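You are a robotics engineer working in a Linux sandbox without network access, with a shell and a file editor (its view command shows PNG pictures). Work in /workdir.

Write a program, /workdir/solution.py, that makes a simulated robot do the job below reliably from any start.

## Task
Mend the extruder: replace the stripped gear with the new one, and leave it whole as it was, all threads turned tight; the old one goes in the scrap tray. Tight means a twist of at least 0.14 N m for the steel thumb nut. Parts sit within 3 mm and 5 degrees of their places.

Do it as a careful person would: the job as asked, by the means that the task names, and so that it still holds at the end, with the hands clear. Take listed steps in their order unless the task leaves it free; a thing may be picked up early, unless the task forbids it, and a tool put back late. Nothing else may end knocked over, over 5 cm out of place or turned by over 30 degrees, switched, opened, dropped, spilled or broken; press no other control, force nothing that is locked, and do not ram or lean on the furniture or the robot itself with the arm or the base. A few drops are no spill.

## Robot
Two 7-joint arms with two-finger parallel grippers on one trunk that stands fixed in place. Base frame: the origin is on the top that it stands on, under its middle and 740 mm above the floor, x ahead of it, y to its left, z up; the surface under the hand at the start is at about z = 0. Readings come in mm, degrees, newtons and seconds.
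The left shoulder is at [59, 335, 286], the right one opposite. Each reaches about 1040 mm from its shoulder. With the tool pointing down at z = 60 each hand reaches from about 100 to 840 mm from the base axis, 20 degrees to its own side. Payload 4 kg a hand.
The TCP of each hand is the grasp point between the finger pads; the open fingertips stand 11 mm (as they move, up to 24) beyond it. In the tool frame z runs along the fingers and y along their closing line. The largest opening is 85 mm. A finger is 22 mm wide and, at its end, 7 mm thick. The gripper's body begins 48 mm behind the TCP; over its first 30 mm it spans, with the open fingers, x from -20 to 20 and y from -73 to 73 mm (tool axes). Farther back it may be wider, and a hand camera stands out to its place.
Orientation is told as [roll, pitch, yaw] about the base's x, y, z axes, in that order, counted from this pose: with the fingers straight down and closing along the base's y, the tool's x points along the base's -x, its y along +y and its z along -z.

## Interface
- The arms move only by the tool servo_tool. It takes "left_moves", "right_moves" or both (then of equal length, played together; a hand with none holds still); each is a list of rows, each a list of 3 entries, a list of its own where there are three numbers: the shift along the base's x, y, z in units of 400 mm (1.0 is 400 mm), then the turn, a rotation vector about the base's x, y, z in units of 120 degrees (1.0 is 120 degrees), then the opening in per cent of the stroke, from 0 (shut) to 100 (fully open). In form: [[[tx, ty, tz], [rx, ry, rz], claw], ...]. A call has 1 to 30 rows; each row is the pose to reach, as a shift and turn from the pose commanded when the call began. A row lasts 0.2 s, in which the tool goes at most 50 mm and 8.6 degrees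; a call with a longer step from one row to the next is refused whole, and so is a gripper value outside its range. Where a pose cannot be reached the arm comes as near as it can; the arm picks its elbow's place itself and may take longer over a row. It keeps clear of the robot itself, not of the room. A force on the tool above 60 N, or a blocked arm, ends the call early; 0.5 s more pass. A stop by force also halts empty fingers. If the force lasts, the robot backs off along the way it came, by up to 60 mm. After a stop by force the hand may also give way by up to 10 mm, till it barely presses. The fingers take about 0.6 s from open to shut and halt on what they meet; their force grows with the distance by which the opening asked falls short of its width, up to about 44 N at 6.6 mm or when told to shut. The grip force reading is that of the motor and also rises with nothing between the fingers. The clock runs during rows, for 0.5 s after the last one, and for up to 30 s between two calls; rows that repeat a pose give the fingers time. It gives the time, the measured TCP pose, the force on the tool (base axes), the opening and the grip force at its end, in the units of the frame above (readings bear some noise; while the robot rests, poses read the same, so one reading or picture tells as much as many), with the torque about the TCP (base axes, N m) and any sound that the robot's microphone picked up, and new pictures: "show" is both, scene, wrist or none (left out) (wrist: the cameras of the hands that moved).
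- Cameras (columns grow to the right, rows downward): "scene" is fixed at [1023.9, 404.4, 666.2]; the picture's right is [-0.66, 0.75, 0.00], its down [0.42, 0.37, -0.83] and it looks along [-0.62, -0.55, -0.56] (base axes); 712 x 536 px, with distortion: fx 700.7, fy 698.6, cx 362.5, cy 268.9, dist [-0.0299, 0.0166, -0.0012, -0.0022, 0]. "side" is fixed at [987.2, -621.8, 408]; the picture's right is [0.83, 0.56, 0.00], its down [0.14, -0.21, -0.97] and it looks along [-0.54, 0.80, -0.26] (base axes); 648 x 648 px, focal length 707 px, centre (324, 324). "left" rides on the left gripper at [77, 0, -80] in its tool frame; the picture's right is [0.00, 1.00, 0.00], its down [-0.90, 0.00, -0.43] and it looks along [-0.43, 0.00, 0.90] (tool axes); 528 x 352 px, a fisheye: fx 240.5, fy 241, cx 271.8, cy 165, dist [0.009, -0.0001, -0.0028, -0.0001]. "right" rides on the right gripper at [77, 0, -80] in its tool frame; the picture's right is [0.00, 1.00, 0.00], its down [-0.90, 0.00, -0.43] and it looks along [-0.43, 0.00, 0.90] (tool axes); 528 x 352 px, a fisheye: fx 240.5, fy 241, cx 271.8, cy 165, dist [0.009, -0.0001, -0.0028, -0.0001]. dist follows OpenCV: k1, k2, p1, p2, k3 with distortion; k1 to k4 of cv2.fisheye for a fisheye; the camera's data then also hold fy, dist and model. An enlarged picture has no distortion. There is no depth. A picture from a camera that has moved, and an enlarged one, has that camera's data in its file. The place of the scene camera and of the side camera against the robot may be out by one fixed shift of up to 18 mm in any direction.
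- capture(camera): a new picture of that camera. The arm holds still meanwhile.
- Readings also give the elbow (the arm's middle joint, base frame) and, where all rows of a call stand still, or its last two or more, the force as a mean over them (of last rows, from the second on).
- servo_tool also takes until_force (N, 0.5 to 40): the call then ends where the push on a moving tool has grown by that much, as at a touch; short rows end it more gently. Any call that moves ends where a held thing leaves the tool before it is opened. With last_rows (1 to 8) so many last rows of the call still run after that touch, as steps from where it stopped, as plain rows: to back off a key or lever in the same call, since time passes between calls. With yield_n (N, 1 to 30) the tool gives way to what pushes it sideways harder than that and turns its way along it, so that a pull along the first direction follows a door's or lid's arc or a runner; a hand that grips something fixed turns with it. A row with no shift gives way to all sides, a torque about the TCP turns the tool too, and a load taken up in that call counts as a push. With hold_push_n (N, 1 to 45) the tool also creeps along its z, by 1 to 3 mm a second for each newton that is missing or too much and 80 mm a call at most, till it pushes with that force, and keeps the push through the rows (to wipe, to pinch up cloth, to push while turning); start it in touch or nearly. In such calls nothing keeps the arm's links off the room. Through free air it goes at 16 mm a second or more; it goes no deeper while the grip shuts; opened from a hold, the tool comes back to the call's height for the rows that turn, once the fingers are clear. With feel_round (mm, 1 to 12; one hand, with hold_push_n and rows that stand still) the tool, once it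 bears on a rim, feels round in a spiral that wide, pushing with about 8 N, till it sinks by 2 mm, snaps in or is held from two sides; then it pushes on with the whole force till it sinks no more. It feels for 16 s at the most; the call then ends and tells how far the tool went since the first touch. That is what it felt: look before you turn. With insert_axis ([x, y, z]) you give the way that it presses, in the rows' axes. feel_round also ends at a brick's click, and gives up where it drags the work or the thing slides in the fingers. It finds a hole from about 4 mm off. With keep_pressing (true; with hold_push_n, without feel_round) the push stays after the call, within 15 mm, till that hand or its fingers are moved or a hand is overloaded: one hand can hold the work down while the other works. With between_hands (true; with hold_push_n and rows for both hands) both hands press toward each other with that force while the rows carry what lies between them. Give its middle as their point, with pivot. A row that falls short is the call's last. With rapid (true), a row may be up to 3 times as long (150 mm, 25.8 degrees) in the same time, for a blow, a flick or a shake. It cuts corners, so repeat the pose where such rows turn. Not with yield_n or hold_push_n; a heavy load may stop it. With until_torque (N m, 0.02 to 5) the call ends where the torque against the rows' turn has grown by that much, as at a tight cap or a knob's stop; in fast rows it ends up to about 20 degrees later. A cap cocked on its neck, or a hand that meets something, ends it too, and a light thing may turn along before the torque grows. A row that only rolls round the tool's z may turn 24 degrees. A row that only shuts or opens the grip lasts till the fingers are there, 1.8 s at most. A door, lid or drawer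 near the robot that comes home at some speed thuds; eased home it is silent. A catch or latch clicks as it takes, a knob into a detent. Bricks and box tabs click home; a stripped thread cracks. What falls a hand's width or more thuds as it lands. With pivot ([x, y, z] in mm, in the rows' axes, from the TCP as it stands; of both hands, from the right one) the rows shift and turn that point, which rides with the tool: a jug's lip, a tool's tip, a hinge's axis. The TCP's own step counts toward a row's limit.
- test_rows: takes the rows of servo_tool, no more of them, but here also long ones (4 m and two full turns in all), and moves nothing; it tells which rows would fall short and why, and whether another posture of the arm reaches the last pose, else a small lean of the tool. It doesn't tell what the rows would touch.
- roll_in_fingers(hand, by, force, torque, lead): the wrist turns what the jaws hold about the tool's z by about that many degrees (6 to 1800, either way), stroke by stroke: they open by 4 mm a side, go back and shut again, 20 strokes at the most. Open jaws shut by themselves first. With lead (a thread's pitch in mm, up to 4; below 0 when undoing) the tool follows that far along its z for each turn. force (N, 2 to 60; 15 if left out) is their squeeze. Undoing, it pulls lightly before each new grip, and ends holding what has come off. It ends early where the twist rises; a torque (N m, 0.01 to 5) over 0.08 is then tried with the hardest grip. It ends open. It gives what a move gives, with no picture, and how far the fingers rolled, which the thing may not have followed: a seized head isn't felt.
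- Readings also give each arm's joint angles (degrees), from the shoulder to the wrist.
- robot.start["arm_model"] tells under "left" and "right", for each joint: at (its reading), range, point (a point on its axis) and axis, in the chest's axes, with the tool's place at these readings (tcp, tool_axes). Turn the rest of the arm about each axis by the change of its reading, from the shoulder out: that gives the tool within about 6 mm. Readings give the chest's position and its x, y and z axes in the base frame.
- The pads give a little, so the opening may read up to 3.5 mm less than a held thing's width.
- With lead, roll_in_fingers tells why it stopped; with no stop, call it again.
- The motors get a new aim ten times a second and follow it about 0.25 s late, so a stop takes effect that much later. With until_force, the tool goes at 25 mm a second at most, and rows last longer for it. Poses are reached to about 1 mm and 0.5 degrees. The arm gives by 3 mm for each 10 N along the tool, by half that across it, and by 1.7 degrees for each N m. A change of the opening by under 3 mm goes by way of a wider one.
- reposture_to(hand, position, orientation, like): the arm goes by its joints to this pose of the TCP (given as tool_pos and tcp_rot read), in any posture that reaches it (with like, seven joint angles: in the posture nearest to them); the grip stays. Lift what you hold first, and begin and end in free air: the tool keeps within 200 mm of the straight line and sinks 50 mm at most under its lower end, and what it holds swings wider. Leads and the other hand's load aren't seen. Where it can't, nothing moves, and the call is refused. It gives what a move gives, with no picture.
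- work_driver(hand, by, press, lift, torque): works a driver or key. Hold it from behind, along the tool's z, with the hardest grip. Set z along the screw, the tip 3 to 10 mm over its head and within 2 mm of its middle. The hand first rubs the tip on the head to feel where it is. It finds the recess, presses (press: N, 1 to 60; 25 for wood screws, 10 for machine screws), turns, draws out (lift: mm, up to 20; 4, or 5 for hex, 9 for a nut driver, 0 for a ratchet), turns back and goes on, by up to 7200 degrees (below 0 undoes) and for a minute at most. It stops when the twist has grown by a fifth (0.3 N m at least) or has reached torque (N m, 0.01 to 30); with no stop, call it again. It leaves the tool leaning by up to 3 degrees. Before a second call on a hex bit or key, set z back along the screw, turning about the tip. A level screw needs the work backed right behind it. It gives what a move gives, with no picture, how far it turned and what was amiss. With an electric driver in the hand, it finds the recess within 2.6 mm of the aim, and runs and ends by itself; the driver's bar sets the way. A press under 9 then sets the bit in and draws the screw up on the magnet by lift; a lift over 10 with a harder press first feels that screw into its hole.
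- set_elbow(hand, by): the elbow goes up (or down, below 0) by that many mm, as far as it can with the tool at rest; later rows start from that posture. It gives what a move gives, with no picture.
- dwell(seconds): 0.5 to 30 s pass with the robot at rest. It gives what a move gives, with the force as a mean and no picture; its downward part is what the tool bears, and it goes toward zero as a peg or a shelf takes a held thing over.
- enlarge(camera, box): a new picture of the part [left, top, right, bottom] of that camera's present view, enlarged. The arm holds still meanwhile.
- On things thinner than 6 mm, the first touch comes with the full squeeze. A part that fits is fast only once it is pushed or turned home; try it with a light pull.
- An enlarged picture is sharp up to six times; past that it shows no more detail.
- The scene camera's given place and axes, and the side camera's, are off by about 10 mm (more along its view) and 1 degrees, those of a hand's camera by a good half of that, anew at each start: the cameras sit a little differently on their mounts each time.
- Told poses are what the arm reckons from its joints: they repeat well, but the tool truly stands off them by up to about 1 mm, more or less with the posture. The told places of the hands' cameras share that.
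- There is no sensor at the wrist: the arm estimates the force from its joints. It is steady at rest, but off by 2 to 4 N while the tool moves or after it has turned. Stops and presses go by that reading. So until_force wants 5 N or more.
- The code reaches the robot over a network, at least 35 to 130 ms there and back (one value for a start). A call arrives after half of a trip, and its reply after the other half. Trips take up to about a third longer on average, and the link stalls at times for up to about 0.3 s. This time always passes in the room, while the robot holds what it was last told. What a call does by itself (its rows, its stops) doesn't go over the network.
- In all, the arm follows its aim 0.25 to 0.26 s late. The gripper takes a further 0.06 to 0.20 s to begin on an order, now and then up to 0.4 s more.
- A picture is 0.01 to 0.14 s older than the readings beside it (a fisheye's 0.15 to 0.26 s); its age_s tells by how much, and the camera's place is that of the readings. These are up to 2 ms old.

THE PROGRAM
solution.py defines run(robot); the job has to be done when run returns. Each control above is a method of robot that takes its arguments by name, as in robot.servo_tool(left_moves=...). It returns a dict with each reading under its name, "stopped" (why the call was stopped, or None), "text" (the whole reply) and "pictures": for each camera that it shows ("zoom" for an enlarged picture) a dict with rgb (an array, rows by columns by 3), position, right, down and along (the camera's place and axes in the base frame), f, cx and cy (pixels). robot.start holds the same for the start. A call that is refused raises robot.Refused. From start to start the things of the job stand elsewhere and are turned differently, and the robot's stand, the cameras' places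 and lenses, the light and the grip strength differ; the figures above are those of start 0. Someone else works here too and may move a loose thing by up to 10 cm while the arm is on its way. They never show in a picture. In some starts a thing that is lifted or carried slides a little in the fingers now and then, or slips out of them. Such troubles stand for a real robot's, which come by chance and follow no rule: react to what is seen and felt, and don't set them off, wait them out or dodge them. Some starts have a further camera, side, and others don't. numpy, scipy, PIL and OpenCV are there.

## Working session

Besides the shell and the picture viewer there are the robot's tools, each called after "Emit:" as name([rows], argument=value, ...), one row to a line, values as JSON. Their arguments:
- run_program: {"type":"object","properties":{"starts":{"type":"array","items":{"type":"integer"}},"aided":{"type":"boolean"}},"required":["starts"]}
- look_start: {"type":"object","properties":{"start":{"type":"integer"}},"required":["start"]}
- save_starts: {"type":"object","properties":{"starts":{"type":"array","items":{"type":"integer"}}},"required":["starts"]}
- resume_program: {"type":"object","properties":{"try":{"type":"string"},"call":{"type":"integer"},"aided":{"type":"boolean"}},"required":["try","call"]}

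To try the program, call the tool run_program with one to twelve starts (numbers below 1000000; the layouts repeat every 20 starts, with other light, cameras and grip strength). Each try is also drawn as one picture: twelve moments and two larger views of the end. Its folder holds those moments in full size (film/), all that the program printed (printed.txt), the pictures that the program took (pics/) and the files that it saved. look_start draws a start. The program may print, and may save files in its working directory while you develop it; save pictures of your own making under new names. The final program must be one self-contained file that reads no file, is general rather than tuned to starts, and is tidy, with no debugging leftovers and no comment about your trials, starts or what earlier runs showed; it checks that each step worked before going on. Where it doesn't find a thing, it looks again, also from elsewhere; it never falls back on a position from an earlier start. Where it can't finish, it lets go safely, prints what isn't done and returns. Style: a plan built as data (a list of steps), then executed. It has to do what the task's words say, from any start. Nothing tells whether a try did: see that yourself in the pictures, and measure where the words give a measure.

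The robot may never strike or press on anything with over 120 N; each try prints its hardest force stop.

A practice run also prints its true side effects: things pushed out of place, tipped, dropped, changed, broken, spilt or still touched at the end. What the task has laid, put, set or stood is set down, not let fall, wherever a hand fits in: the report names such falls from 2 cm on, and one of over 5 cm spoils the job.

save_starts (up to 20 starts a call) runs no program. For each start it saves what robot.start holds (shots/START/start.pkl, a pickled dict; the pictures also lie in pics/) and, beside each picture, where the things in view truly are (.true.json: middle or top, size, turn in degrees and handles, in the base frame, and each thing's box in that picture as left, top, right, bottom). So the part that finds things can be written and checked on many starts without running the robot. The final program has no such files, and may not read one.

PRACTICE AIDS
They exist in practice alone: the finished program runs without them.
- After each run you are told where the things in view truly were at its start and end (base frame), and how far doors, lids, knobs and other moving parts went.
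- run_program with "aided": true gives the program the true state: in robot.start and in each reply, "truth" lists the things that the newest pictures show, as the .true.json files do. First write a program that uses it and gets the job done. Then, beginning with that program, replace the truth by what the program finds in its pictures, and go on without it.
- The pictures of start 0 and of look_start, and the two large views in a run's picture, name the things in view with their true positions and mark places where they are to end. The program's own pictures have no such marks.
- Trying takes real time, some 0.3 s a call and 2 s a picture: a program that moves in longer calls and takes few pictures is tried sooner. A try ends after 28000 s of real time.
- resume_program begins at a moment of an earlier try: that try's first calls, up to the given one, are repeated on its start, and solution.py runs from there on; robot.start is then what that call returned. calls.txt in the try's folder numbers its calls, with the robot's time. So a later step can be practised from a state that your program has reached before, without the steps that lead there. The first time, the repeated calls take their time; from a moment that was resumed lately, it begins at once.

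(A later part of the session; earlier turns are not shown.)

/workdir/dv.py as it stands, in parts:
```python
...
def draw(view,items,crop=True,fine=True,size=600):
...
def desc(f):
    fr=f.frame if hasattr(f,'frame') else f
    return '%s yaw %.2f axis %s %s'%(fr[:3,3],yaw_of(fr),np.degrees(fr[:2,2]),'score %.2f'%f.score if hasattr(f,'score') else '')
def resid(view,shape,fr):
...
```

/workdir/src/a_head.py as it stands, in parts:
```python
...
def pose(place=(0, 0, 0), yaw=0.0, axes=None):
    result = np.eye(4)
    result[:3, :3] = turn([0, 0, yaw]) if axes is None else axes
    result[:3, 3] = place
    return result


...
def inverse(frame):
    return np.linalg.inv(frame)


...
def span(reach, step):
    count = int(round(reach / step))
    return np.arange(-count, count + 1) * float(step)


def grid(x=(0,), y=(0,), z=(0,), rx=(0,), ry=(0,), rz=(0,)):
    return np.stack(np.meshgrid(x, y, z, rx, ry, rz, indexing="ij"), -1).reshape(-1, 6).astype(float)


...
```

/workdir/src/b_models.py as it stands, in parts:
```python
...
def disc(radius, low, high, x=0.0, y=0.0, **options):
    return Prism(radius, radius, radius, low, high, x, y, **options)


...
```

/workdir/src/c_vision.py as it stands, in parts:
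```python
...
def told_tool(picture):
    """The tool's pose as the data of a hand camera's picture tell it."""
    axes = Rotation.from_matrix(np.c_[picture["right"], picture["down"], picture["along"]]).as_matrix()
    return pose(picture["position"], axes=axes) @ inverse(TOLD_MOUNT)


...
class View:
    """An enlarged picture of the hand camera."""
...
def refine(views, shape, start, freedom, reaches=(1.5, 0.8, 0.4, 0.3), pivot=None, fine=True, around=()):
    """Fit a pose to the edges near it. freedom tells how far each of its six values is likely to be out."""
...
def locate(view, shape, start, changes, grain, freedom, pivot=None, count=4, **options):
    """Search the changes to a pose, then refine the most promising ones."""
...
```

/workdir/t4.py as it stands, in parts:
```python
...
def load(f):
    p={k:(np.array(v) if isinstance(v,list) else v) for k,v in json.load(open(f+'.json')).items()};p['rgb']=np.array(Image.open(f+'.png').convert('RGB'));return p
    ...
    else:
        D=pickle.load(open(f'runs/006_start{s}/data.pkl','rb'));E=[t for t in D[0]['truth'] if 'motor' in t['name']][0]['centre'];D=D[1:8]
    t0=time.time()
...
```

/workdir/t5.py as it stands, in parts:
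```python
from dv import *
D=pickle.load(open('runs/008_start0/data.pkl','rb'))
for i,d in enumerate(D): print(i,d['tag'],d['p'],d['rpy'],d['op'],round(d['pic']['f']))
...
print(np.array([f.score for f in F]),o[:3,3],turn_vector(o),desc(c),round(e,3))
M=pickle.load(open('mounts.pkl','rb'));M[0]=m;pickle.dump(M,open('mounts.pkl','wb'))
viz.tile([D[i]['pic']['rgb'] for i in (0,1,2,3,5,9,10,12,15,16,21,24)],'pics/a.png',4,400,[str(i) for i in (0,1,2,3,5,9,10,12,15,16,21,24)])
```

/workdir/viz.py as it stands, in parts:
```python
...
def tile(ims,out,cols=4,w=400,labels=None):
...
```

View /workdir/pics/a.png

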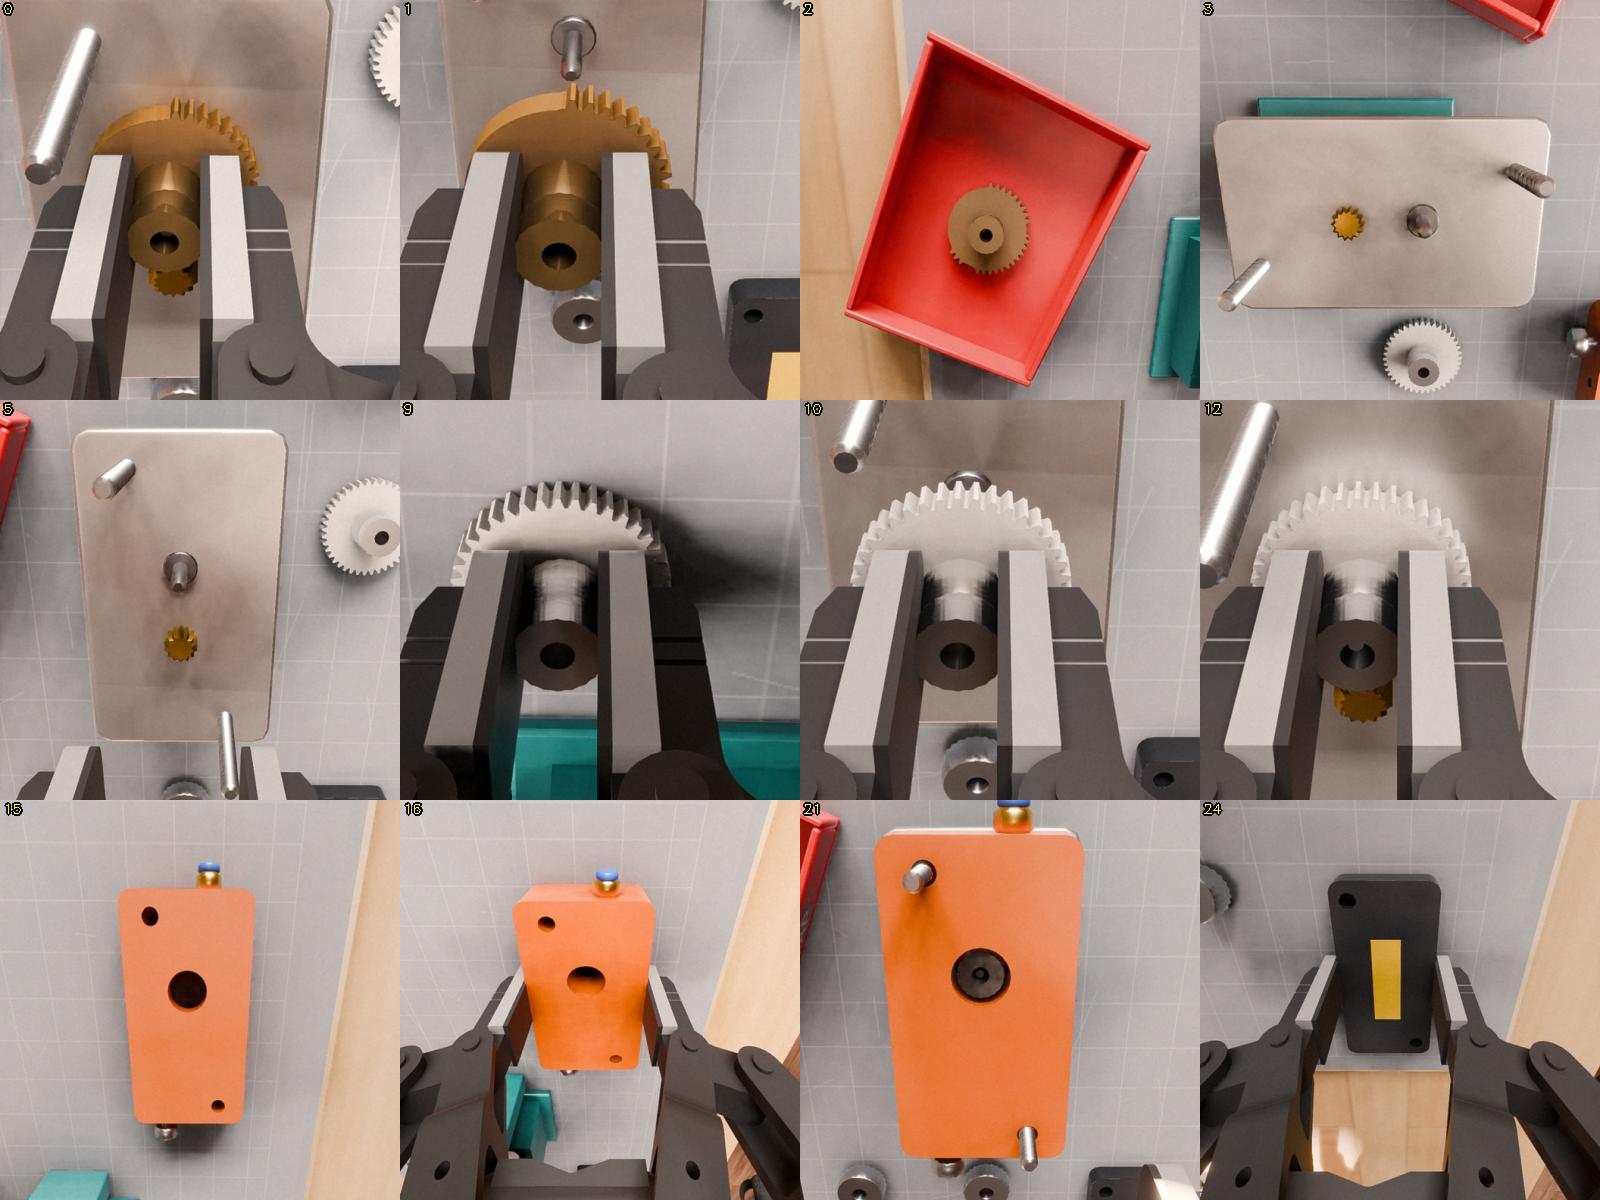

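```bash
cd /workdir && cat > t6.py <<'E'
from dv import *
D=pickle.load(open('runs/008_start0/data.pkl','rb'));m=pickle.load(open('mounts.pkl','rb'))[0]
V=[View(d['pic'],told_tool(d['pic']),m,d['op']) for d in D]
ims=[];lab=[]
def go(ix,shape,start,free,ch=None,name=''):
    t0=time.time()
    f=locate(V[ix[0]],shape,start,grid(span(3,.5),span(3,.5),rz=span(4,1.5) if shape is GEAR else (0,)) if ch is None else ch,.7,free)
    if len(ix)>1: f=refine([V[i] for i in ix],shape,f.frame,free)
    print(name,ix,desc(f),round(time.time()-t0,2))
    for i in ix: print('     ',resid(V[i],shape,f.frame))
    ims.append(draw(V[ix[0]],[(shape,f.frame)]));lab.append(name)
    return f
f=go([5,3,4,6,7],MOTOR,pose([540,0,0]),[3,3,3,0,0,2],name='motor')
go([13,14],GEAR,pose([540,12,57]),[3,3,3,0,0,5],name='gear on')
go([10],GEAR,pose([540,12,81]),[3,3,3,2,2,5],name='gear hand')
go([12],GEAR,pose([540,12,57]),[3,3,3,2,2,5],name='gear in')
go([9],GEAR,pose([606,15,9]),[3,3,3,2,2,5],name='gear board')
go([0],GEAR,pose([540,12,57]),[3,3,3,2,2,5],name='old in')
go([21,22],HOUSING,pose([540,0,55]),[3,3,3,0,0,2],name='housing on')
go([16],HOUSING,pose([606,133,9]),[3,3,3,2,2,2],name='housing hand')
go([27,28,29],COVER,pose([540,0,77]),[3,3,3,0,0,2],name='cover on')
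go([24],COVER,pose([611,-151,9]),[3,3,3,2,2,2],name='cover hand')
go([32],NUT,pose([480.4,-111.5,9]),[3,3,3,2,2,0],name='nut hand')
go([2],TRAY,pose([432,-80,9]),[3,3,3,0,0,5],grid(span(40,2),span(40,2),rz=span(90,3)),name='tray')
viz.tile(ims,'pics/a.png',4,450,lab)
E
python t6.py
```

```text
motor [5, 3, 4, 6, 7] [540.22  -0.47  -0.39] yaw 0.37 axis [0. 0.] score 0.67 0.22
      0:[ 0.03 -0.08 -0.21] 1:[-0.05  0.    0.29] 2:[-0.11 -0.06  0.37] 3:[ 0.04  0.04 -0.3 ] 4:[-0.09 -0.25 -0.34]
      0:[ 0.07  0.02 -0.11] 1:[ 0.07 -0.08  0.36] 2:[ 0.15 -0.15 -0.21] 3:[-0.13  0.11 -0.35] 4:[0.01 0.1  0.2 ]
      0:[-0.19 -0.09  0.01] 1:[0.06 0.13 0.06] 2:[-0.39 -0.37  0.54] 3:[-0.17 -0.11  0.03] 4:[-0.23 -0.27 -0.04]
      0:[0.02 0.08 0.24] 1:[-0.01  0.16  0.5 ] 2:[-0.    0.25  0.33] 3:[0.09 0.06 0.23] 4:[-0.11 -0.23  0.27]
      0:[-0.02 -0.23  0.02] 1:[0.19 0.16 0.29] 2:[-0.09  0.01  0.35] 3:[-0.19 -0.56 -0.25] 4:[-0.01 -0.56  0.13]
gear on [13, 14] [540.39  12.05  56.78] yaw -7.79 axis [0. 0.] score 0.82 0.13
      0:[0.17 0.02 0.11] 1:[-0.13  0.05  0.07] 2:[-0.04  0.04  0.07]
      0:[0.19 0.01 0.05] 1:[-0.09 -0.04 -0.01] 2:[-0.06 -0.04 -0.01]
gear hand [10] [540.31  13.07  81.69] yaw 0.91 axis [ 0.39 -1.37] score 0.71 0.08
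      0:[ 0.07 -0.02 -0.03] 1:[-0.06 -0.01 -0.  ] 2:[ 0. -0. -0.]
gear in [12] [540.35  12.84  57.2 ] yaw 0.62 axis [ 0.36 -1.35] score 0.52 0.08
      0:[ 0.08 -0.07 -0.02] 1:[-0.03  0.04 -0.  ] 2:[-0. -0. -0.]
gear board [9] [607.34  14.53   9.88] yaw 2.24 axis [-1.63 -0.62] score 0.75 0.09
      0:[ 0.1  -0.13 -0.02] 1:[-0.06 -0.02 -0.02] 2:[-0.   -0.   -0.01]
old in [0] [539.88  10.62  56.11] yaw -0.43 axis [ 0.04 -0.3 ] score 0.52 0.12
      0:[ 0.06 -0.19 -0.34] 1:[-0.04  0.03  0.02] 2:[ 0.02 -0.   -0.01]
housing on [21, 22] [540.54  -0.01  54.87] yaw 0.21 axis [0. 0.] score 0.86 0.12
      0:[-0.05  0.01 -0.21] 1:[0.06 0.02 0.14] 2:[ 0.01 -0.06 -0.14] 3:[-0.02  0.01 -0.31]
      0:[ 0.09  0.11 -0.03] 1:[ 0.06 -0.02  0.36] 2:[-0.03 -0.    0.05] 3:[ 0.   -0.08 -0.09]
housing hand [16] [606.02 132.94   8.56] yaw 0.39 axis [ 0.34 -0.69] score 0.89 0.05
      0:[ 0.    0.   -0.01] 1:[ 0.13 -0.05  0.09] - 3:[-0.07 -0.01 -0.06]
cover on [27, 28, 29] [540.09  -0.16  76.97] yaw 0.38 axis [0. 0.] score 0.86 0.16
      0:[-0.02  0.03 -0.06] 1:[ 0.04  0.04 -0.01] 2:[0.35 0.34 0.15] 3:[0.01 0.09 0.03]
      0:[-0.03 -0.01  0.24] 1:[ 0.05 -0.01  0.27] 2:[0.04 0.01 0.03] 3:[ 0.07 -0.09  0.12]
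      0:[-0.06 -0.01 -0.04] 1:[ 0.04 -0.03 -0.04] 2:[ 0.01 -0.01  0.02] 3:[-0.02  0.08 -0.11]
cover hand [24] [ 611.15 -151.4     8.75] yaw 0.36 axis [ 0.01 -0.03] score 0.91 0.06
      0:[-0.02 -0.01 -0.03] 1:[0.08 0.01 0.1 ] - 3:[-0.13  0.03 -0.02]
nut hand [32] [ 480.33 -111.7     7.09] yaw -0.00 axis [ 0.   -1.17] score 0.55 0.1
      0:[-0.07 -0.01 -0.11] 1:[-0.05 -0.01  0.05]
tray [2] [395.77 -69.71   8.57] yaw -22.83 axis [0. 0.] score 0.43 0.48
      0:[-3.72 -1.71  3.44] 1:[ 0.5  -0.26 -0.46]
```

View /workdir/pics/a.png

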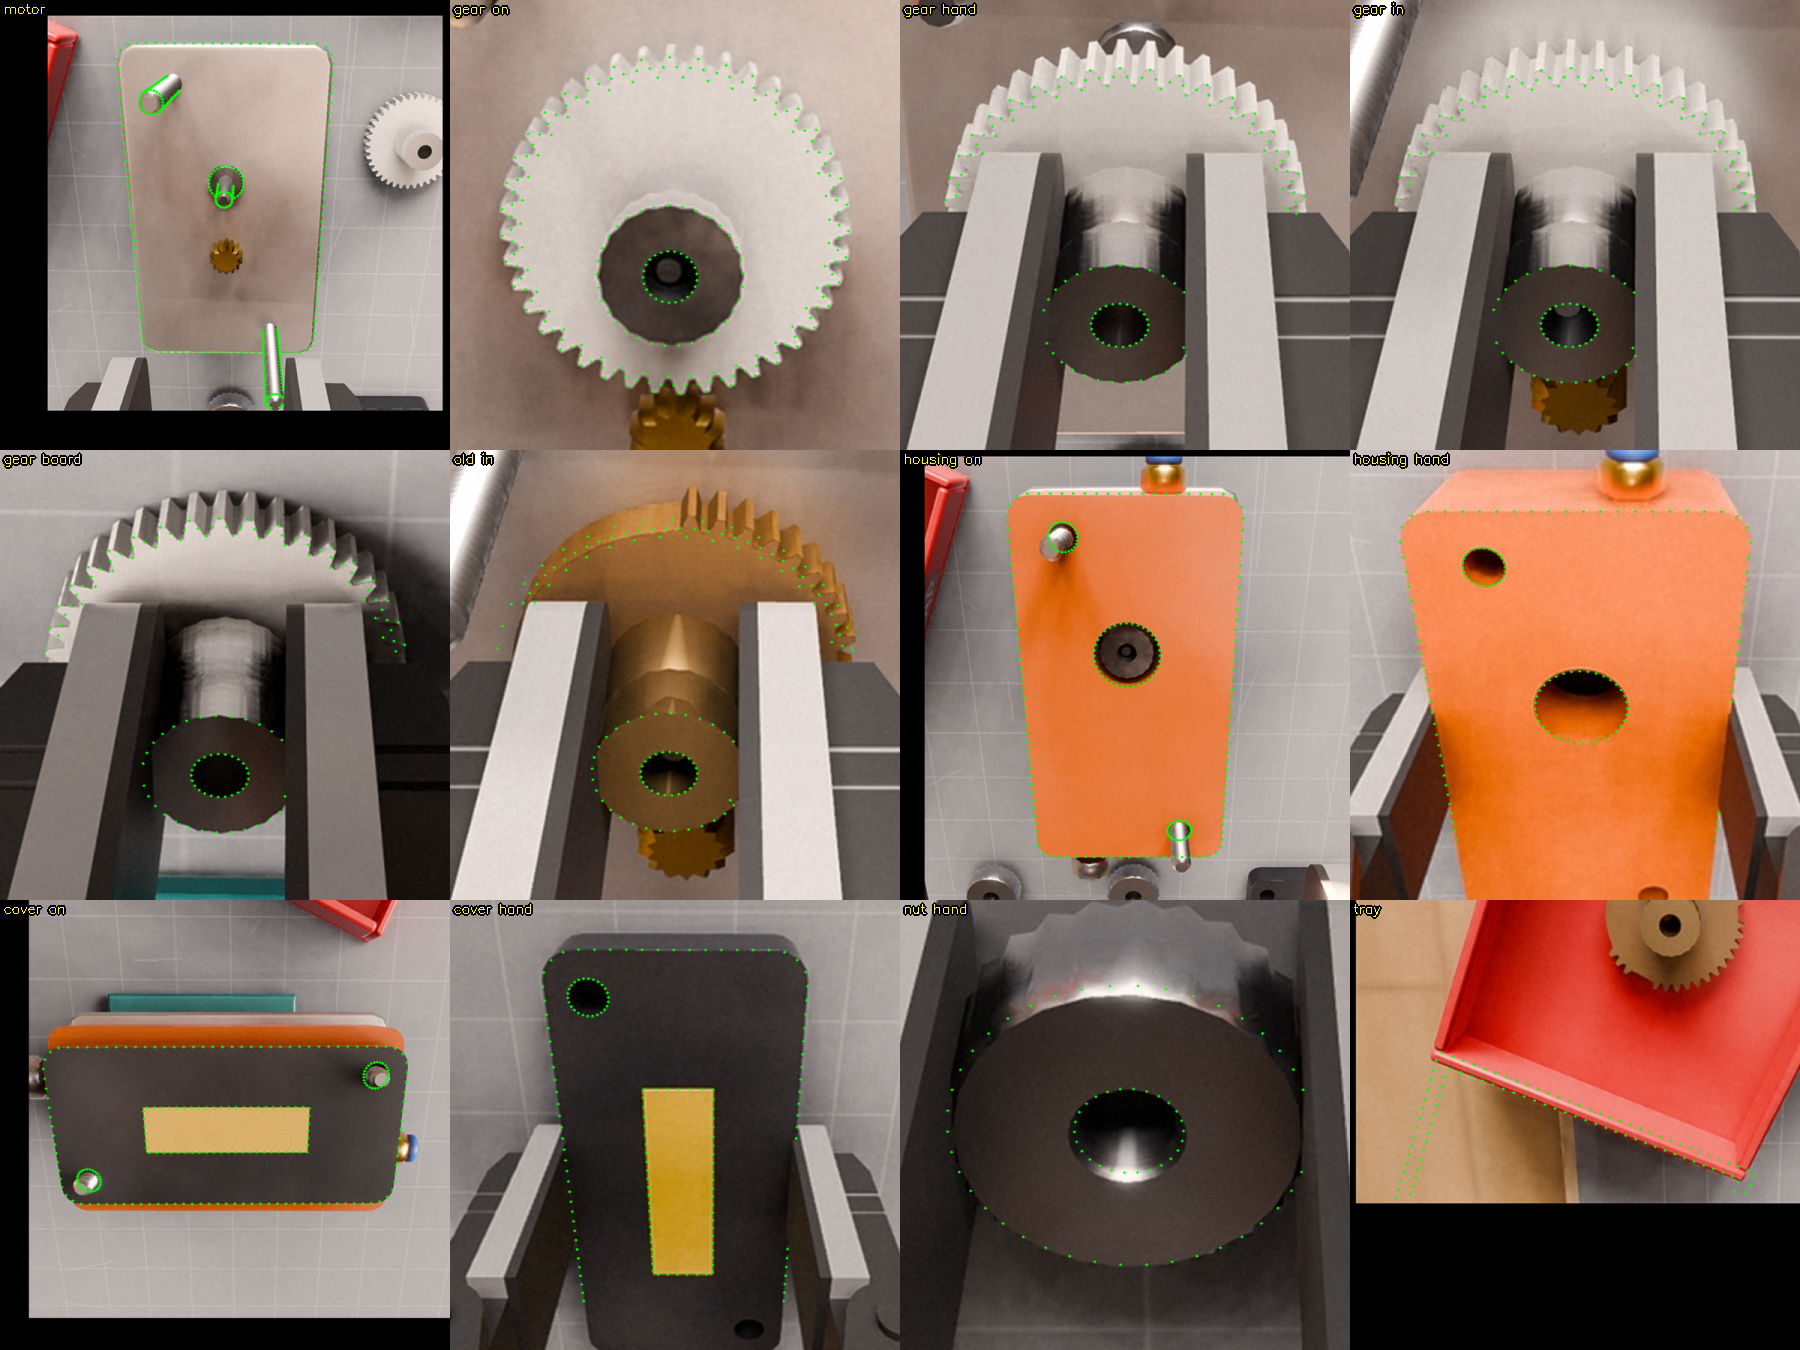

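```bash
cd /workdir && cat > t7.py <<'E'
from dv import *
D=pickle.load(open('runs/008_start0/data.pkl','rb'));M=pickle.load(open('mounts.pkl','rb'));m=M[0]
V=[View(d['pic'],told_tool(d['pic']),m,d['op']) for d in D]
ims=[];lab=[]
NUT=[disc(10.4,4,13),disc(3.4,13,13,weight=1.5)]
def go(ix,shape,start,free,ch=None,name=''):
    f=locate(V[ix[0]],shape,start,grid(span(3,.5),span(3,.5)) if ch is None else ch,.7,free)
    if len(ix)>1: f=refine([V[i] for i in ix],shape,f.frame,free)
    print(name,ix,desc(f),(inverse(V[ix[0]].tool)@f.frame)[:3,3])
    for i in ix[:3]: print('     ',resid(V[i],shape,f.frame))
    ims.append(draw(V[ix[0]],[(shape,f.frame),([disc(14,10,10)],f.frame)]));lab.append(name)
    return f
go([30],NUT,pose([480.4,-111.5,9]),[3,3,0,0,0,0],name='nut board')
go([32],NUT,pose([480.4,-111.5,9]),[3,3,0,0,0,0],name='nut hand')
go([33],NUT,pose([553.2,-39.3,93]),[3,3,5,2,2,0],grid(span(2,.5),span(2,.5),span(6,.5)),name='nut slid')
f=refine([V[30],V[32]],NUT,pose([480.4,-111.5,9]),[3,3,3,0,0,0]);print(desc(f))
for s in (3,4,5,11,17):
    D=pickle.load(open(f'runs/006_start{s}/data.pkl','rb'));E=[t for t in D[0]['truth'] if 'motor' in t['name']][0]['centre'];D=D[2:8]
    V=[View(d['pic'],told_tool(d['pic']),M[s],d['op']) for d in D]
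    go([0,1,2,3,4,5],NUT,pose([E[0]+14,E[1]-39,86]),[3,3,3,0,0,0],name='s%d'%s)
viz.tile(ims,'pics/a.png',4,450,lab)
E
python t7.py
```

```text
nut board [30] [ 480.88 -111.22    9.  ] yaw -0.00 axis [0. 0.] score 0.66 [49.93  0.51 71.68]
      0:[-0.2   0.02 -0.01] 1:[ 0.03  0.01 -0.04]
nut hand [32] [ 480.36 -110.61    9.  ] yaw -0.00 axis [0. 0.] score 0.59 [ 0.81  0.3  25.69]
      0:[-0.31  0.02 -0.02] 1:[ 0.04  0.01 -0.04]
nut slid [33] [552.34 -39.56  96.85] yaw -0.00 axis [ 1.42 -0.21] score 0.70 [ 0.83  0.35 26.  ]
      0:[-0.04 -0.02  0.02] 1:[ 0.08  0.   -0.  ]
[ 480.66 -111.42    8.11] yaw -0.00 axis [0. 0.] score 0.64
s3 [0, 1, 2, 3, 4, 5] [554.76  10.56  84.72] yaw -0.00 axis [0. 0.] score 0.66 [ 30.17 -38.69  81.15]
      0:[-0.18  0.07 -0.09] 1:[-0.05  0.    0.01]
      0:[-0.    0.03 -0.04] 1:[-0.87 -0.16 -0.36]
      0:[ 0.17 -0.31  0.17] 1:[-0.09 -0.25 -0.43]
s4 [0, 1, 2, 3, 4, 5] [554.55 -39.06  86.13] yaw -0.00 axis [0. 0.] score 0.71 [ 31.13 -38.84  78.71]
      0:[-0.09  0.21  0.17] 1:[-0.04 -0.08  0.08]
      0:[-0.43 -0.35  0.2 ] 1:[-0.4  -0.36 -0.31]
      0:[-0.42 -0.14  0.19] 1:[ 0.03 -0.03  0.07]
s5 [0, 1, 2, 3, 4, 5] [553.44 -39.53  86.41] yaw -0.00 axis [0. 0.] score 0.67 [ 30.6  -39.55  78.57]
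      0:[-0.01  0.22  0.06] 1:[-0.02 -0.06 -0.11]
      0:[-0.46 -0.6  -0.26] 1:[ 0.07 -0.4  -0.17]
      0:[-0.31  0.08 -0.27] 1:[ 0.    0.09 -0.37]
s11 [0, 1, 2, 3, 4, 5] [554.01 -38.44  85.75] yaw -0.00 axis [0. 0.] score 0.74 [ 30.83 -38.76  79.66]
      0:[-0.01  0.08  0.26] 1:[-0.13 -0.15  0.01]
      0:[-0.51 -0.43  0.  ] 1:[-0.13 -0.13 -0.17]
      0:[-0.47 -0.23 -0.05] 1:[-0.02 -0.11 -0.17]
s17 [0, 1, 2, 3, 4, 5] [503.64 -88.52  86.02] yaw -0.00 axis [0. 0.] score 0.72 [ 30.92 -38.98  78.93]
      0:[ 0.19 -0.31  0.1 ] 1:[-0.18 -0.26  0.15]
      0:[-0.37 -0.09 -0.15] 1:[0.21 0.21 0.05]
      0:[-0.33 -0.04 -0.32] 1:[ 0.01  0.05 -0.44]
```

View /workdir/pics/a.png

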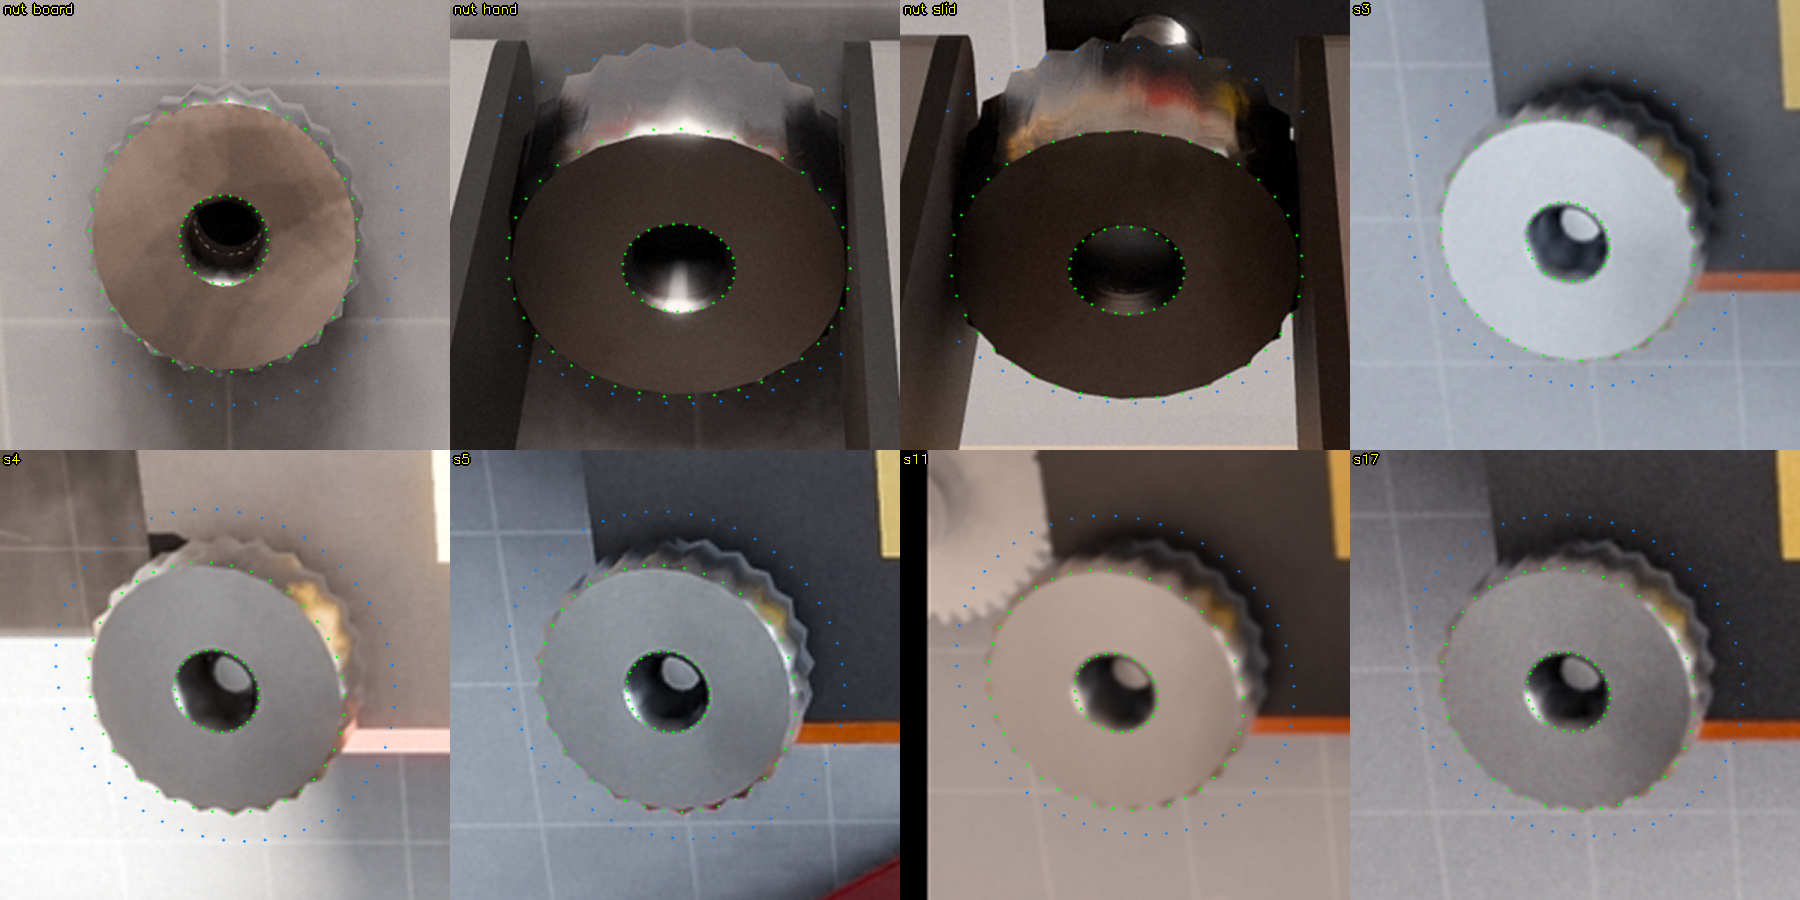

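```bash
cd /workdir && python - <<'E'
import pickle,json,numpy as np
s=pickle.load(open('shots/0/start.pkl','rb'))
print(s.keys())
print(s['arm_model']['right']);print(s['arm_model']['left']['range'], s['left_joint angles'])
print({k:(v if k!='rgb' else v.shape) for k,v in s['pictures']['scene'].items()})
print({k:(v if k!='rgb' else v.shape) for k,v in s['pictures']['right'].items()})
for st in (15,17):
  D=pickle.load(open(f'runs/006_start{st}/data.pkl','rb'))
  for d in D: print(d['tag'],d['p'],d['rpy'],d['q'])
for t in D[0]['truth']: print({k:v for k,v in t.items() if k in('name','centre','size','yaw','tilt','foot_top_z')})
for k in range(20):
    s=pickle.load(open(f'shots/{k}/start.pkl','rb'));print(k,s['left_tool_pos'],s['left_tcp_rot'][2],s['left_joint angles'][6],s['right_tool_pos'],s['right_tcp_rot'][2],s['right_joint angles'][6],end=' | ' if k%2==0 else '\n')
E
```

```text
dict_keys(['stopped', 'text', 't', 'left_tool_pos', 'left_tcp_rot', 'left_force', 'left_torque', 'left_opening', 'left_grip_force', 'left_joint angles', 'left_elbow', 'right_tool_pos', 'right_tcp_rot', 'right_force', 'right_torque', 'right_opening', 'right_grip_force', 'right_joint angles', 'right_elbow', 'chest position', 'chest axes', 'pictures', 'arm_model'])
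{'at': [-33.39, 20.13, -73.75, 84.92, 19.37, 89.22, 140.37], 'range': [[-175.0, 175.0], [-126.0, 126.0], [-175.0, 175.0], [2.0, 145.0], [-175.0, 175.0], [-117.0, 117.0], [-175.0, 175.0]], 'point': [[60.0, -330.0, -128.3], [57.0, -334.5, 0.0], [114.0, -379.7, 197.6], [170.7, -414.9, 397.2], [327.4, -277.3, 396.6], [408.9, -209.6, 395.3], [409.0, -209.6, 227.8]], 'axis': [[0.0, 0.0, 1.0], [0.5503, 0.835, 0.0], [-0.2874, 0.1894, -0.9389], [-0.5986, 0.7297, 0.3305], [-0.7702, -0.6376, 0.0128], [-0.6377, 0.7703, -0.0012], [-0.0014, 0.0004, 1.0]], 'slides': [False, False, False, False, False, False, False], 'tcp': [409.2, -209.6, 85.8], 'tool_axes': [[-1.0, 0.0001, -0.0014], [0.0001, 1.0, -0.0004], [0.0014, -0.0004, -1.0]]}
[[-175.0, 175.0], [-126.0, 126.0], [-175.0, 175.0], [2.0, 145.0], [-175.0, 175.0], [-117.0, 117.0], [-175.0, 175.0]] [-8.1, 15.1, -37.3, 95.3, 9.5, 72.7, 149.1]
{'position': array([1023.9,  404.4,  666.2]), 'right': array([-0.6615,  0.7499,  0.    ]), 'down': array([ 0.4217,  0.372 , -0.8269]), 'along': array([-0.6201, -0.547 , -0.5624]), 'f': 700.7, 'cx': 362.5, 'cy': 268.9, 'fy': 698.6, 'dist': array([-0.0299,  0.0166, -0.0012, -0.0022,  0.    ]), 'model': 'radial', 'age_s': 0.087, 'rgb': (536, 712, 3)}
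{'position': array([ 332.2, -210.1,  451.7]), 'right': array([ 1.8e-03,  1.0e+00, -6.0e-04]), 'down': array([ 0.9021, -0.0014,  0.4315]), 'along': array([ 0.4315, -0.0013, -0.9021]), 'f': 240.5, 'cx': 271.8, 'cy': 165.0, 'fy': 241.0, 'dist': array([ 0.009 , -0.0001, -0.0028, -0.0001]), 'model': 'fisheye', 'age_s': 0.247, 'rgb': (352, 528, 3)}
over [629.6  20.  282.8] [ 0.1 -0.1  0. ] [31.0, 65.0, -33.5, 2.4, 32.9, 112.8, 147.5]
overz [629.6  20.  282.8] [ 0.1 -0.1  0. ] [31.0, 65.0, -33.5, 2.4, 32.9, 112.8, 147.5]
cal0 [604.2  20.1 178.1] [ 0.   0.  -0.1] [21.8, 56.9, -33.8, 45.2, 28.0, 83.8, 134.7]
cal1 [559.1  19.6 147.8] [ 0.  -0.1 -0.2] [20.4, 52.7, -34.2, 61.1, 27.8, 73.4, 128.5]
cal2 [559.4  10.1 163.3] [  0.1  -0.1 -90. ] [27.7, 47.8, -14.5, 61.7, 11.4, 71.8, 48.9]
cal3 [514.1  19.1 178.4] [   0.    0. -179.] [40.5, 41.5, 5.9, 69.6, -4.2, 69.1, -33.5]
cal4 [559.6  20.2 147.7] [   0.    0. -179.] [37.6, 48.4, 5.9, 61.8, -4.6, 70.1, -31.1]
cal5 [557.1  29.7 162.6] [1.000e-01 0.000e+00 1.001e+02] [46.2, 49.2, 24.0, 59.8, -18.7, 74.5, -104.6]
gearw [ 659.3 -232.1  153.1] [  0.1  -0.3 -90. ] [2.6, 48.8, -15.0, 61.7, 12.2, 70.9, 73.3]
gear [ 659.3 -232.1  153.1] [  0.1  -0.3 -90. ] [2.6, 48.8, -15.0, 61.7, 12.2, 70.9, 73.3]
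fing [ 659.3 -232.1  153.1] [  0.1  -0.3 -90. ] [2.6, 48.8, -15.0, 61.7, 12.2, 70.9, 73.3]
over [559.2 -49.4 269.8] [0.  0.1 0. ] [9.7, 45.6, -47.8, 57.2, 32.0, 88.7, 131.7]
overz [559.2 -49.4 269.8] [0.  0.1 0. ] [9.7, 45.6, -47.8, 57.2, 32.0, 88.7, 131.7]
cal0 [534.7 -49.8 164.7] [ 0.   0.  -0.1] [7.5, 47.8, -46.1, 75.0, 34.3, 71.2, 125.2]
cal1 [490.1 -50.1 135.3] [-0.1  0.1 -0.1] [7.5, 45.8, -45.7, 85.9, 35.0, 63.4, 119.4]
cal2 [490.8 -59.6 150.1] [ -0.1   0.1 -90.1] [17.7, 37.9, -23.7, 86.6, 16.5, 59.1, 44.5]
cal3 [444.8 -50.5 164.9] [ 2.00e-01 -1.00e-01 -1.79e+02] [35.1, 30.7, -1.1, 92.8, 0.8, 56.7, -35.5]
cal4 [490.6 -49.7 135.1] [ 2.00e-01 -1.00e-01 -1.79e+02] [32.5, 37.2, -0.8, 86.9, 0.7, 56.0, -32.5]
cal5 [488.7 -40.1 150.2] [ 0.2 -0.1 99.9] [46.1, 37.2, 20.4, 85.7, -14.3, 59.8, -102.4]
gearw [ 643.2 -301.   139.7] [  0.   -0.1 -90. ] [-7.5, 47.2, -20.9, 69.2, 16.7, 66.4, 76.1]
gear [ 643.2 -301.   139.7] [  0.   -0.1 -90. ] [-7.5, 47.2, -20.9, 69.2, 16.7, 66.4, 76.1]
fing [ 643.2 -301.   139.7] [  0.   -0.1 -90. ] [-7.5, 47.2, -20.9, 69.2, 16.7, 66.4, 76.1]
{'name': 'new gear', 'centre': [643.0, -241.0, 14.0], 'size': [34.0, 34.0, 18.0], 'yaw': -144.0, 'tilt': 19, 'foot_top_z': [-2.0, 31.0]}
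{'name': 'gear housing', 'centre': [490.0, -51.0, 66.0], 'size': [116.0, 52.0, 22.0], 'yaw': 90.0, 'tilt': 0, 'foot_top_z': [55.0, 77.0]}
{'name': 'housing cover', 'centre': [490.0, -50.0, 81.0], 'size': [94.0, 42.0, 9.0], 'yaw': 90.0, 'tilt': 0, 'foot_top_z': [77.0, 86.0]}
{'name': 'steel thumb nut', 'centre': [504.0, -89.0, 92.0], 'size': [22.0, 22.0, 13.0], 'yaw': 90.0, 'tilt': 0, 'foot_top_z': [86.0, 99.0]}
{'name': 'steel thumb nut', 'centre': [476.0, -11.0, 92.0], 'size': [22.0, 22.0, 13.0], 'yaw': 90.0, 'tilt': 0, 'foot_top_z': [86.0, 99.0]}
{'name': 'scrap tray', 'size': [92.0, 72.0], 'yaw': 90.0}
{'name': 'extruder motor', 'centre': [490.0, -50.0, 53.0], 'size': [98.0, 58.0, 80.0], 'yaw': 90.0, 'tilt': 0, 'foot_top_z': [13.0, 93.0]}
{'name': 'extruder project board', 'centre': [490.0, -50.0, 25.0], 'size': [460.0, 280.0, 50.0], 'yaw': 90.0, 'tilt': 0, 'foot_top_z': [0.0, 51.0]}
{'name': 'scrap tray', 'centre': [415.0, 115.0, 20.0], 'size': [100.0, 80.0, 22.0], 'yaw': 90.0, 'tilt': 0, 'foot_top_z': [9.0, 31.0]}
{'name': 'blue t-shirt', 'centre': [273.0, 423.0, 34.0]}
{'name': 'extruder leaflet', 'centre': [209.0, -51.0, 133.0], 'size': [420.0, 193.0, 265.0], 'yaw': 97.0, 'tilt': 0, 'foot_top_z': [0.0, 265.0]}
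0 [418.5, 190.8, 291.0] -0.1 149.1 [409.2, -209.9, 371.5] 0.0 140.4 | 1 [445.7, 114.0, 315.8] 0.0 136.4 [476.6, -261.4, 276.2] -0.1 139.7
2 [478.9, 258.1, 288.5] 0.0 153.6 [437.3, -141.7, 272.5] 0.0 141.1 | 3 [423.0, 180.0, 329.7] 0.0 150.1 [426.5, -172.3, 269.2] 0.0 141.0
4 [489.0, 237.7, 302.2] 0.0 137.8 [429.2, -165.1, 343.7] -0.1 143.6 | 5 [428.2, 168.1, 302.1] 0.0 140.9 [429.2, -165.4, 276.8] -0.1 141.2
6 [447.1, 108.5, 316.8] 0.0 139.6 [419.4, -187.8, 283.5] 0.0 141.2 | 7 [424.0, 179.1, 309.0] 0.1 147.1 [416.8, -194.5, 362.9] -0.1 147.2
8 [430.4, 160.9, 368.2] 0.1 145.9 [481.2, -252.5, 274.5] -0.3 139.4 | 9 [429.3, 164.1, 329.6] 0.0 145.2 [494.5, -225.2, 279.7] -0.1 139.1
10 [451.1, 86.4, 273.1] 0.0 137.3 [372.4, -269.4, 347.0] 0.0 131.5 | 11 [431.9, 158.8, 351.6] 0.0 145.0 [422.9, -181.1, 359.1] -0.1 145.6
12 [419.0, 189.6, 355.8] 0.0 151.8 [422.7, -181.6, 367.0] -0.1 145.4 | 13 [356.7, 117.7, 360.5] -0.1 140.8 [473.3, -266.7, 282.1] -0.1 136.9
14 [354.7, 125.4, 376.0] 0.0 142.3 [496.8, -220.2, 282.3] -0.1 139.9 | 15 [404.4, 218.9, 363.7] 0.0 158.5 [420.7, -185.7, 376.2] -0.2 147.0
16 [454.0, 73.1, 377.4] 0.0 140.9 [457.4, -294.3, 344.2] -0.2 143.6 | 17 [427.2, 170.6, 277.4] 0.0 143.3 [497.6, -218.6, 269.9] 0.0 142.6
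18 [360.9, 106.2, 359.3] 0.0 139.3 [499.4, -215.6, 291.9] -0.1 139.6 | 19 [428.4, 166.1, 308.3] 0.0 146.4 [437.2, -141.7, 355.4] -0.1 144.5
```

```bash
cd /workdir && cat > t8.py <<'E'
from dv import *
D=pickle.load(open('runs/008_start0/data.pkl','rb'));M=pickle.load(open('mounts.pkl','rb'));m=M[0]
V=[View(d['pic'],told_tool(d['pic']),m,d['op']) for d in D]
ims=[];lab=[]
mo=pose([540.2,-0.2,0],0.37)
def go(ix,shape,start,name=''):
    fs=[locate(V[i],shape,start,grid(span(2,.25),span(2,.25)),.4,[2,2,0,0,0,0]) for i in ix]
    f=refine([V[i] for i in ix],shape,fs[0].frame,[2,2,2,0,0,0],(.8,.5,.3))
    print(name,ix,desc(f))
    for i,g in zip(ix,fs):
        print('     ',g.frame[:2,3],round(g.score,2),resid(V[i],shape,g.frame))
        ims.append(draw(V[i],[(shape,g.frame)],size=300));lab.append(name)
STUD=lambda low:[disc(2.45,low,92,sides=True),disc(1.55,93,93)]
PINS=[disc(2.0,57,72.5,sides=True),disc(1.15,74,74),disc(5,55,57)]
go([5,3,4,6,7,1],PINS,mo@pose([0,12,0]),'pin')
go([5,3,6,7,0,10],STUD(77),mo@pose([-14,39,0]),'stud')
go([21,22],STUD(77),mo@pose([-14,39,0]),'studh')
go([21],STUD(77),mo@pose([14,-39,0]),'studh')
go([27,28,29],STUD(86),mo@pose([-14,39,0]),'studc')
viz.tile(ims,'pics/a.png',6,300,lab)
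E
python t8.py
```

```text
pin [5, 3, 4, 6, 7, 1] [540.12  11.56  -0.75] yaw 0.37 axis [0. 0.] score 0.44
      [540.12  11.62] 0.61 0:[ 0.06 -0.01  0.18] 1:[ 0.09  0.03 -0.16] 2:[ 0.02 -0.01  0.02]
      [539.97  11.49] 0.5 0:[ 0.08 -0.07  0.08] 1:[-0.13 -0.03 -0.06] 2:[ 0.06  0.02 -0.01]
      [539.11  11.62] 0.48 0:[ 0.06 -0.12  0.05] 1:[-0.09  0.02  0.06] 2:[0.04 0.24 0.03]
      [540.37  11.6 ] 0.61 0:[ 0.04  0.02 -0.02] 1:[-0.1   0.06 -0.08] 2:[0.01 0.01 0.05]
      [540.55  11.31] 0.47 0:[0.09 0.09 0.06] 1:[-0.12 -0.04  0.03] 2:[ 0.19 -0.04  0.08]
      [540.04  12.55] 0.65 0:[0.08 0.03 0.16] 1:[-0.01  0.04 -0.03] 2:[ 0.05  0.01 -0.12]
stud [5, 3, 6, 7, 0, 10] [525.99  38.38  -0.02] yaw 0.37 axis [0. 0.] score 0.53
      [525.9  38.3] 0.56 0:[-0.04 -0.   -0.04] 1:[ 0.03 -0.03  0.01]
      [525.99  38.41] 0.72 0:[ 0.01 -0.01  0.  ] 1:[0.03 0.01 0.01]
      [526.05  38.48] 0.64 0:[-0.16 -0.11 -0.14] 1:[ 0.1  -0.08  0.14]
      [525.38  37.2 ] 0.8 0:[-2.99  2.86  1.94] -
      [526.14  38.33] 0.53 0:[0.05 0.12 0.28] 1:[ 0.   -0.02 -0.01]
      [525.88  38.68] 0.49 0:[-0.08  0.08  0.26] 1:[ 0.01  0.   -0.  ]
studh [21, 22] [526.13  38.45   0.63] yaw 0.37 axis [0. 0.] score 0.63
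      [526.04  38.36] 0.6 0:[-0.03 -0.01  0.03] 1:[-0.   -0.03 -0.07]
      [525.86  38.69] 0.65 0:[ 0.03  0.32 -0.32] 1:[ 0.02 -0.02  0.01]
studh [21] [554.46 -38.88   0.26] yaw 0.37 axis [0. 0.] score 0.59
      [554.49 -39.08] 0.59 0:[ 0.05 -0.05  0.3 ] 1:[-0.03 -0.   -0.05]
studc [27, 28, 29] [525.93  38.52  -0.45] yaw 0.37 axis [0. 0.] score 0.63
      [526.07  38.42] 0.68 0:[ 0.07 -0.08 -0.08] 1:[0.03 0.03 0.04]
      [525.98  38.65] 0.64 0:[0.05 0.05 0.06] 1:[-0.01 -0.02 -0.02]
      [526.02  38.31] 0.65 0:[ 0.07  0.18 -0.14] 1:[ 0.12 -0.15  0.15]
```

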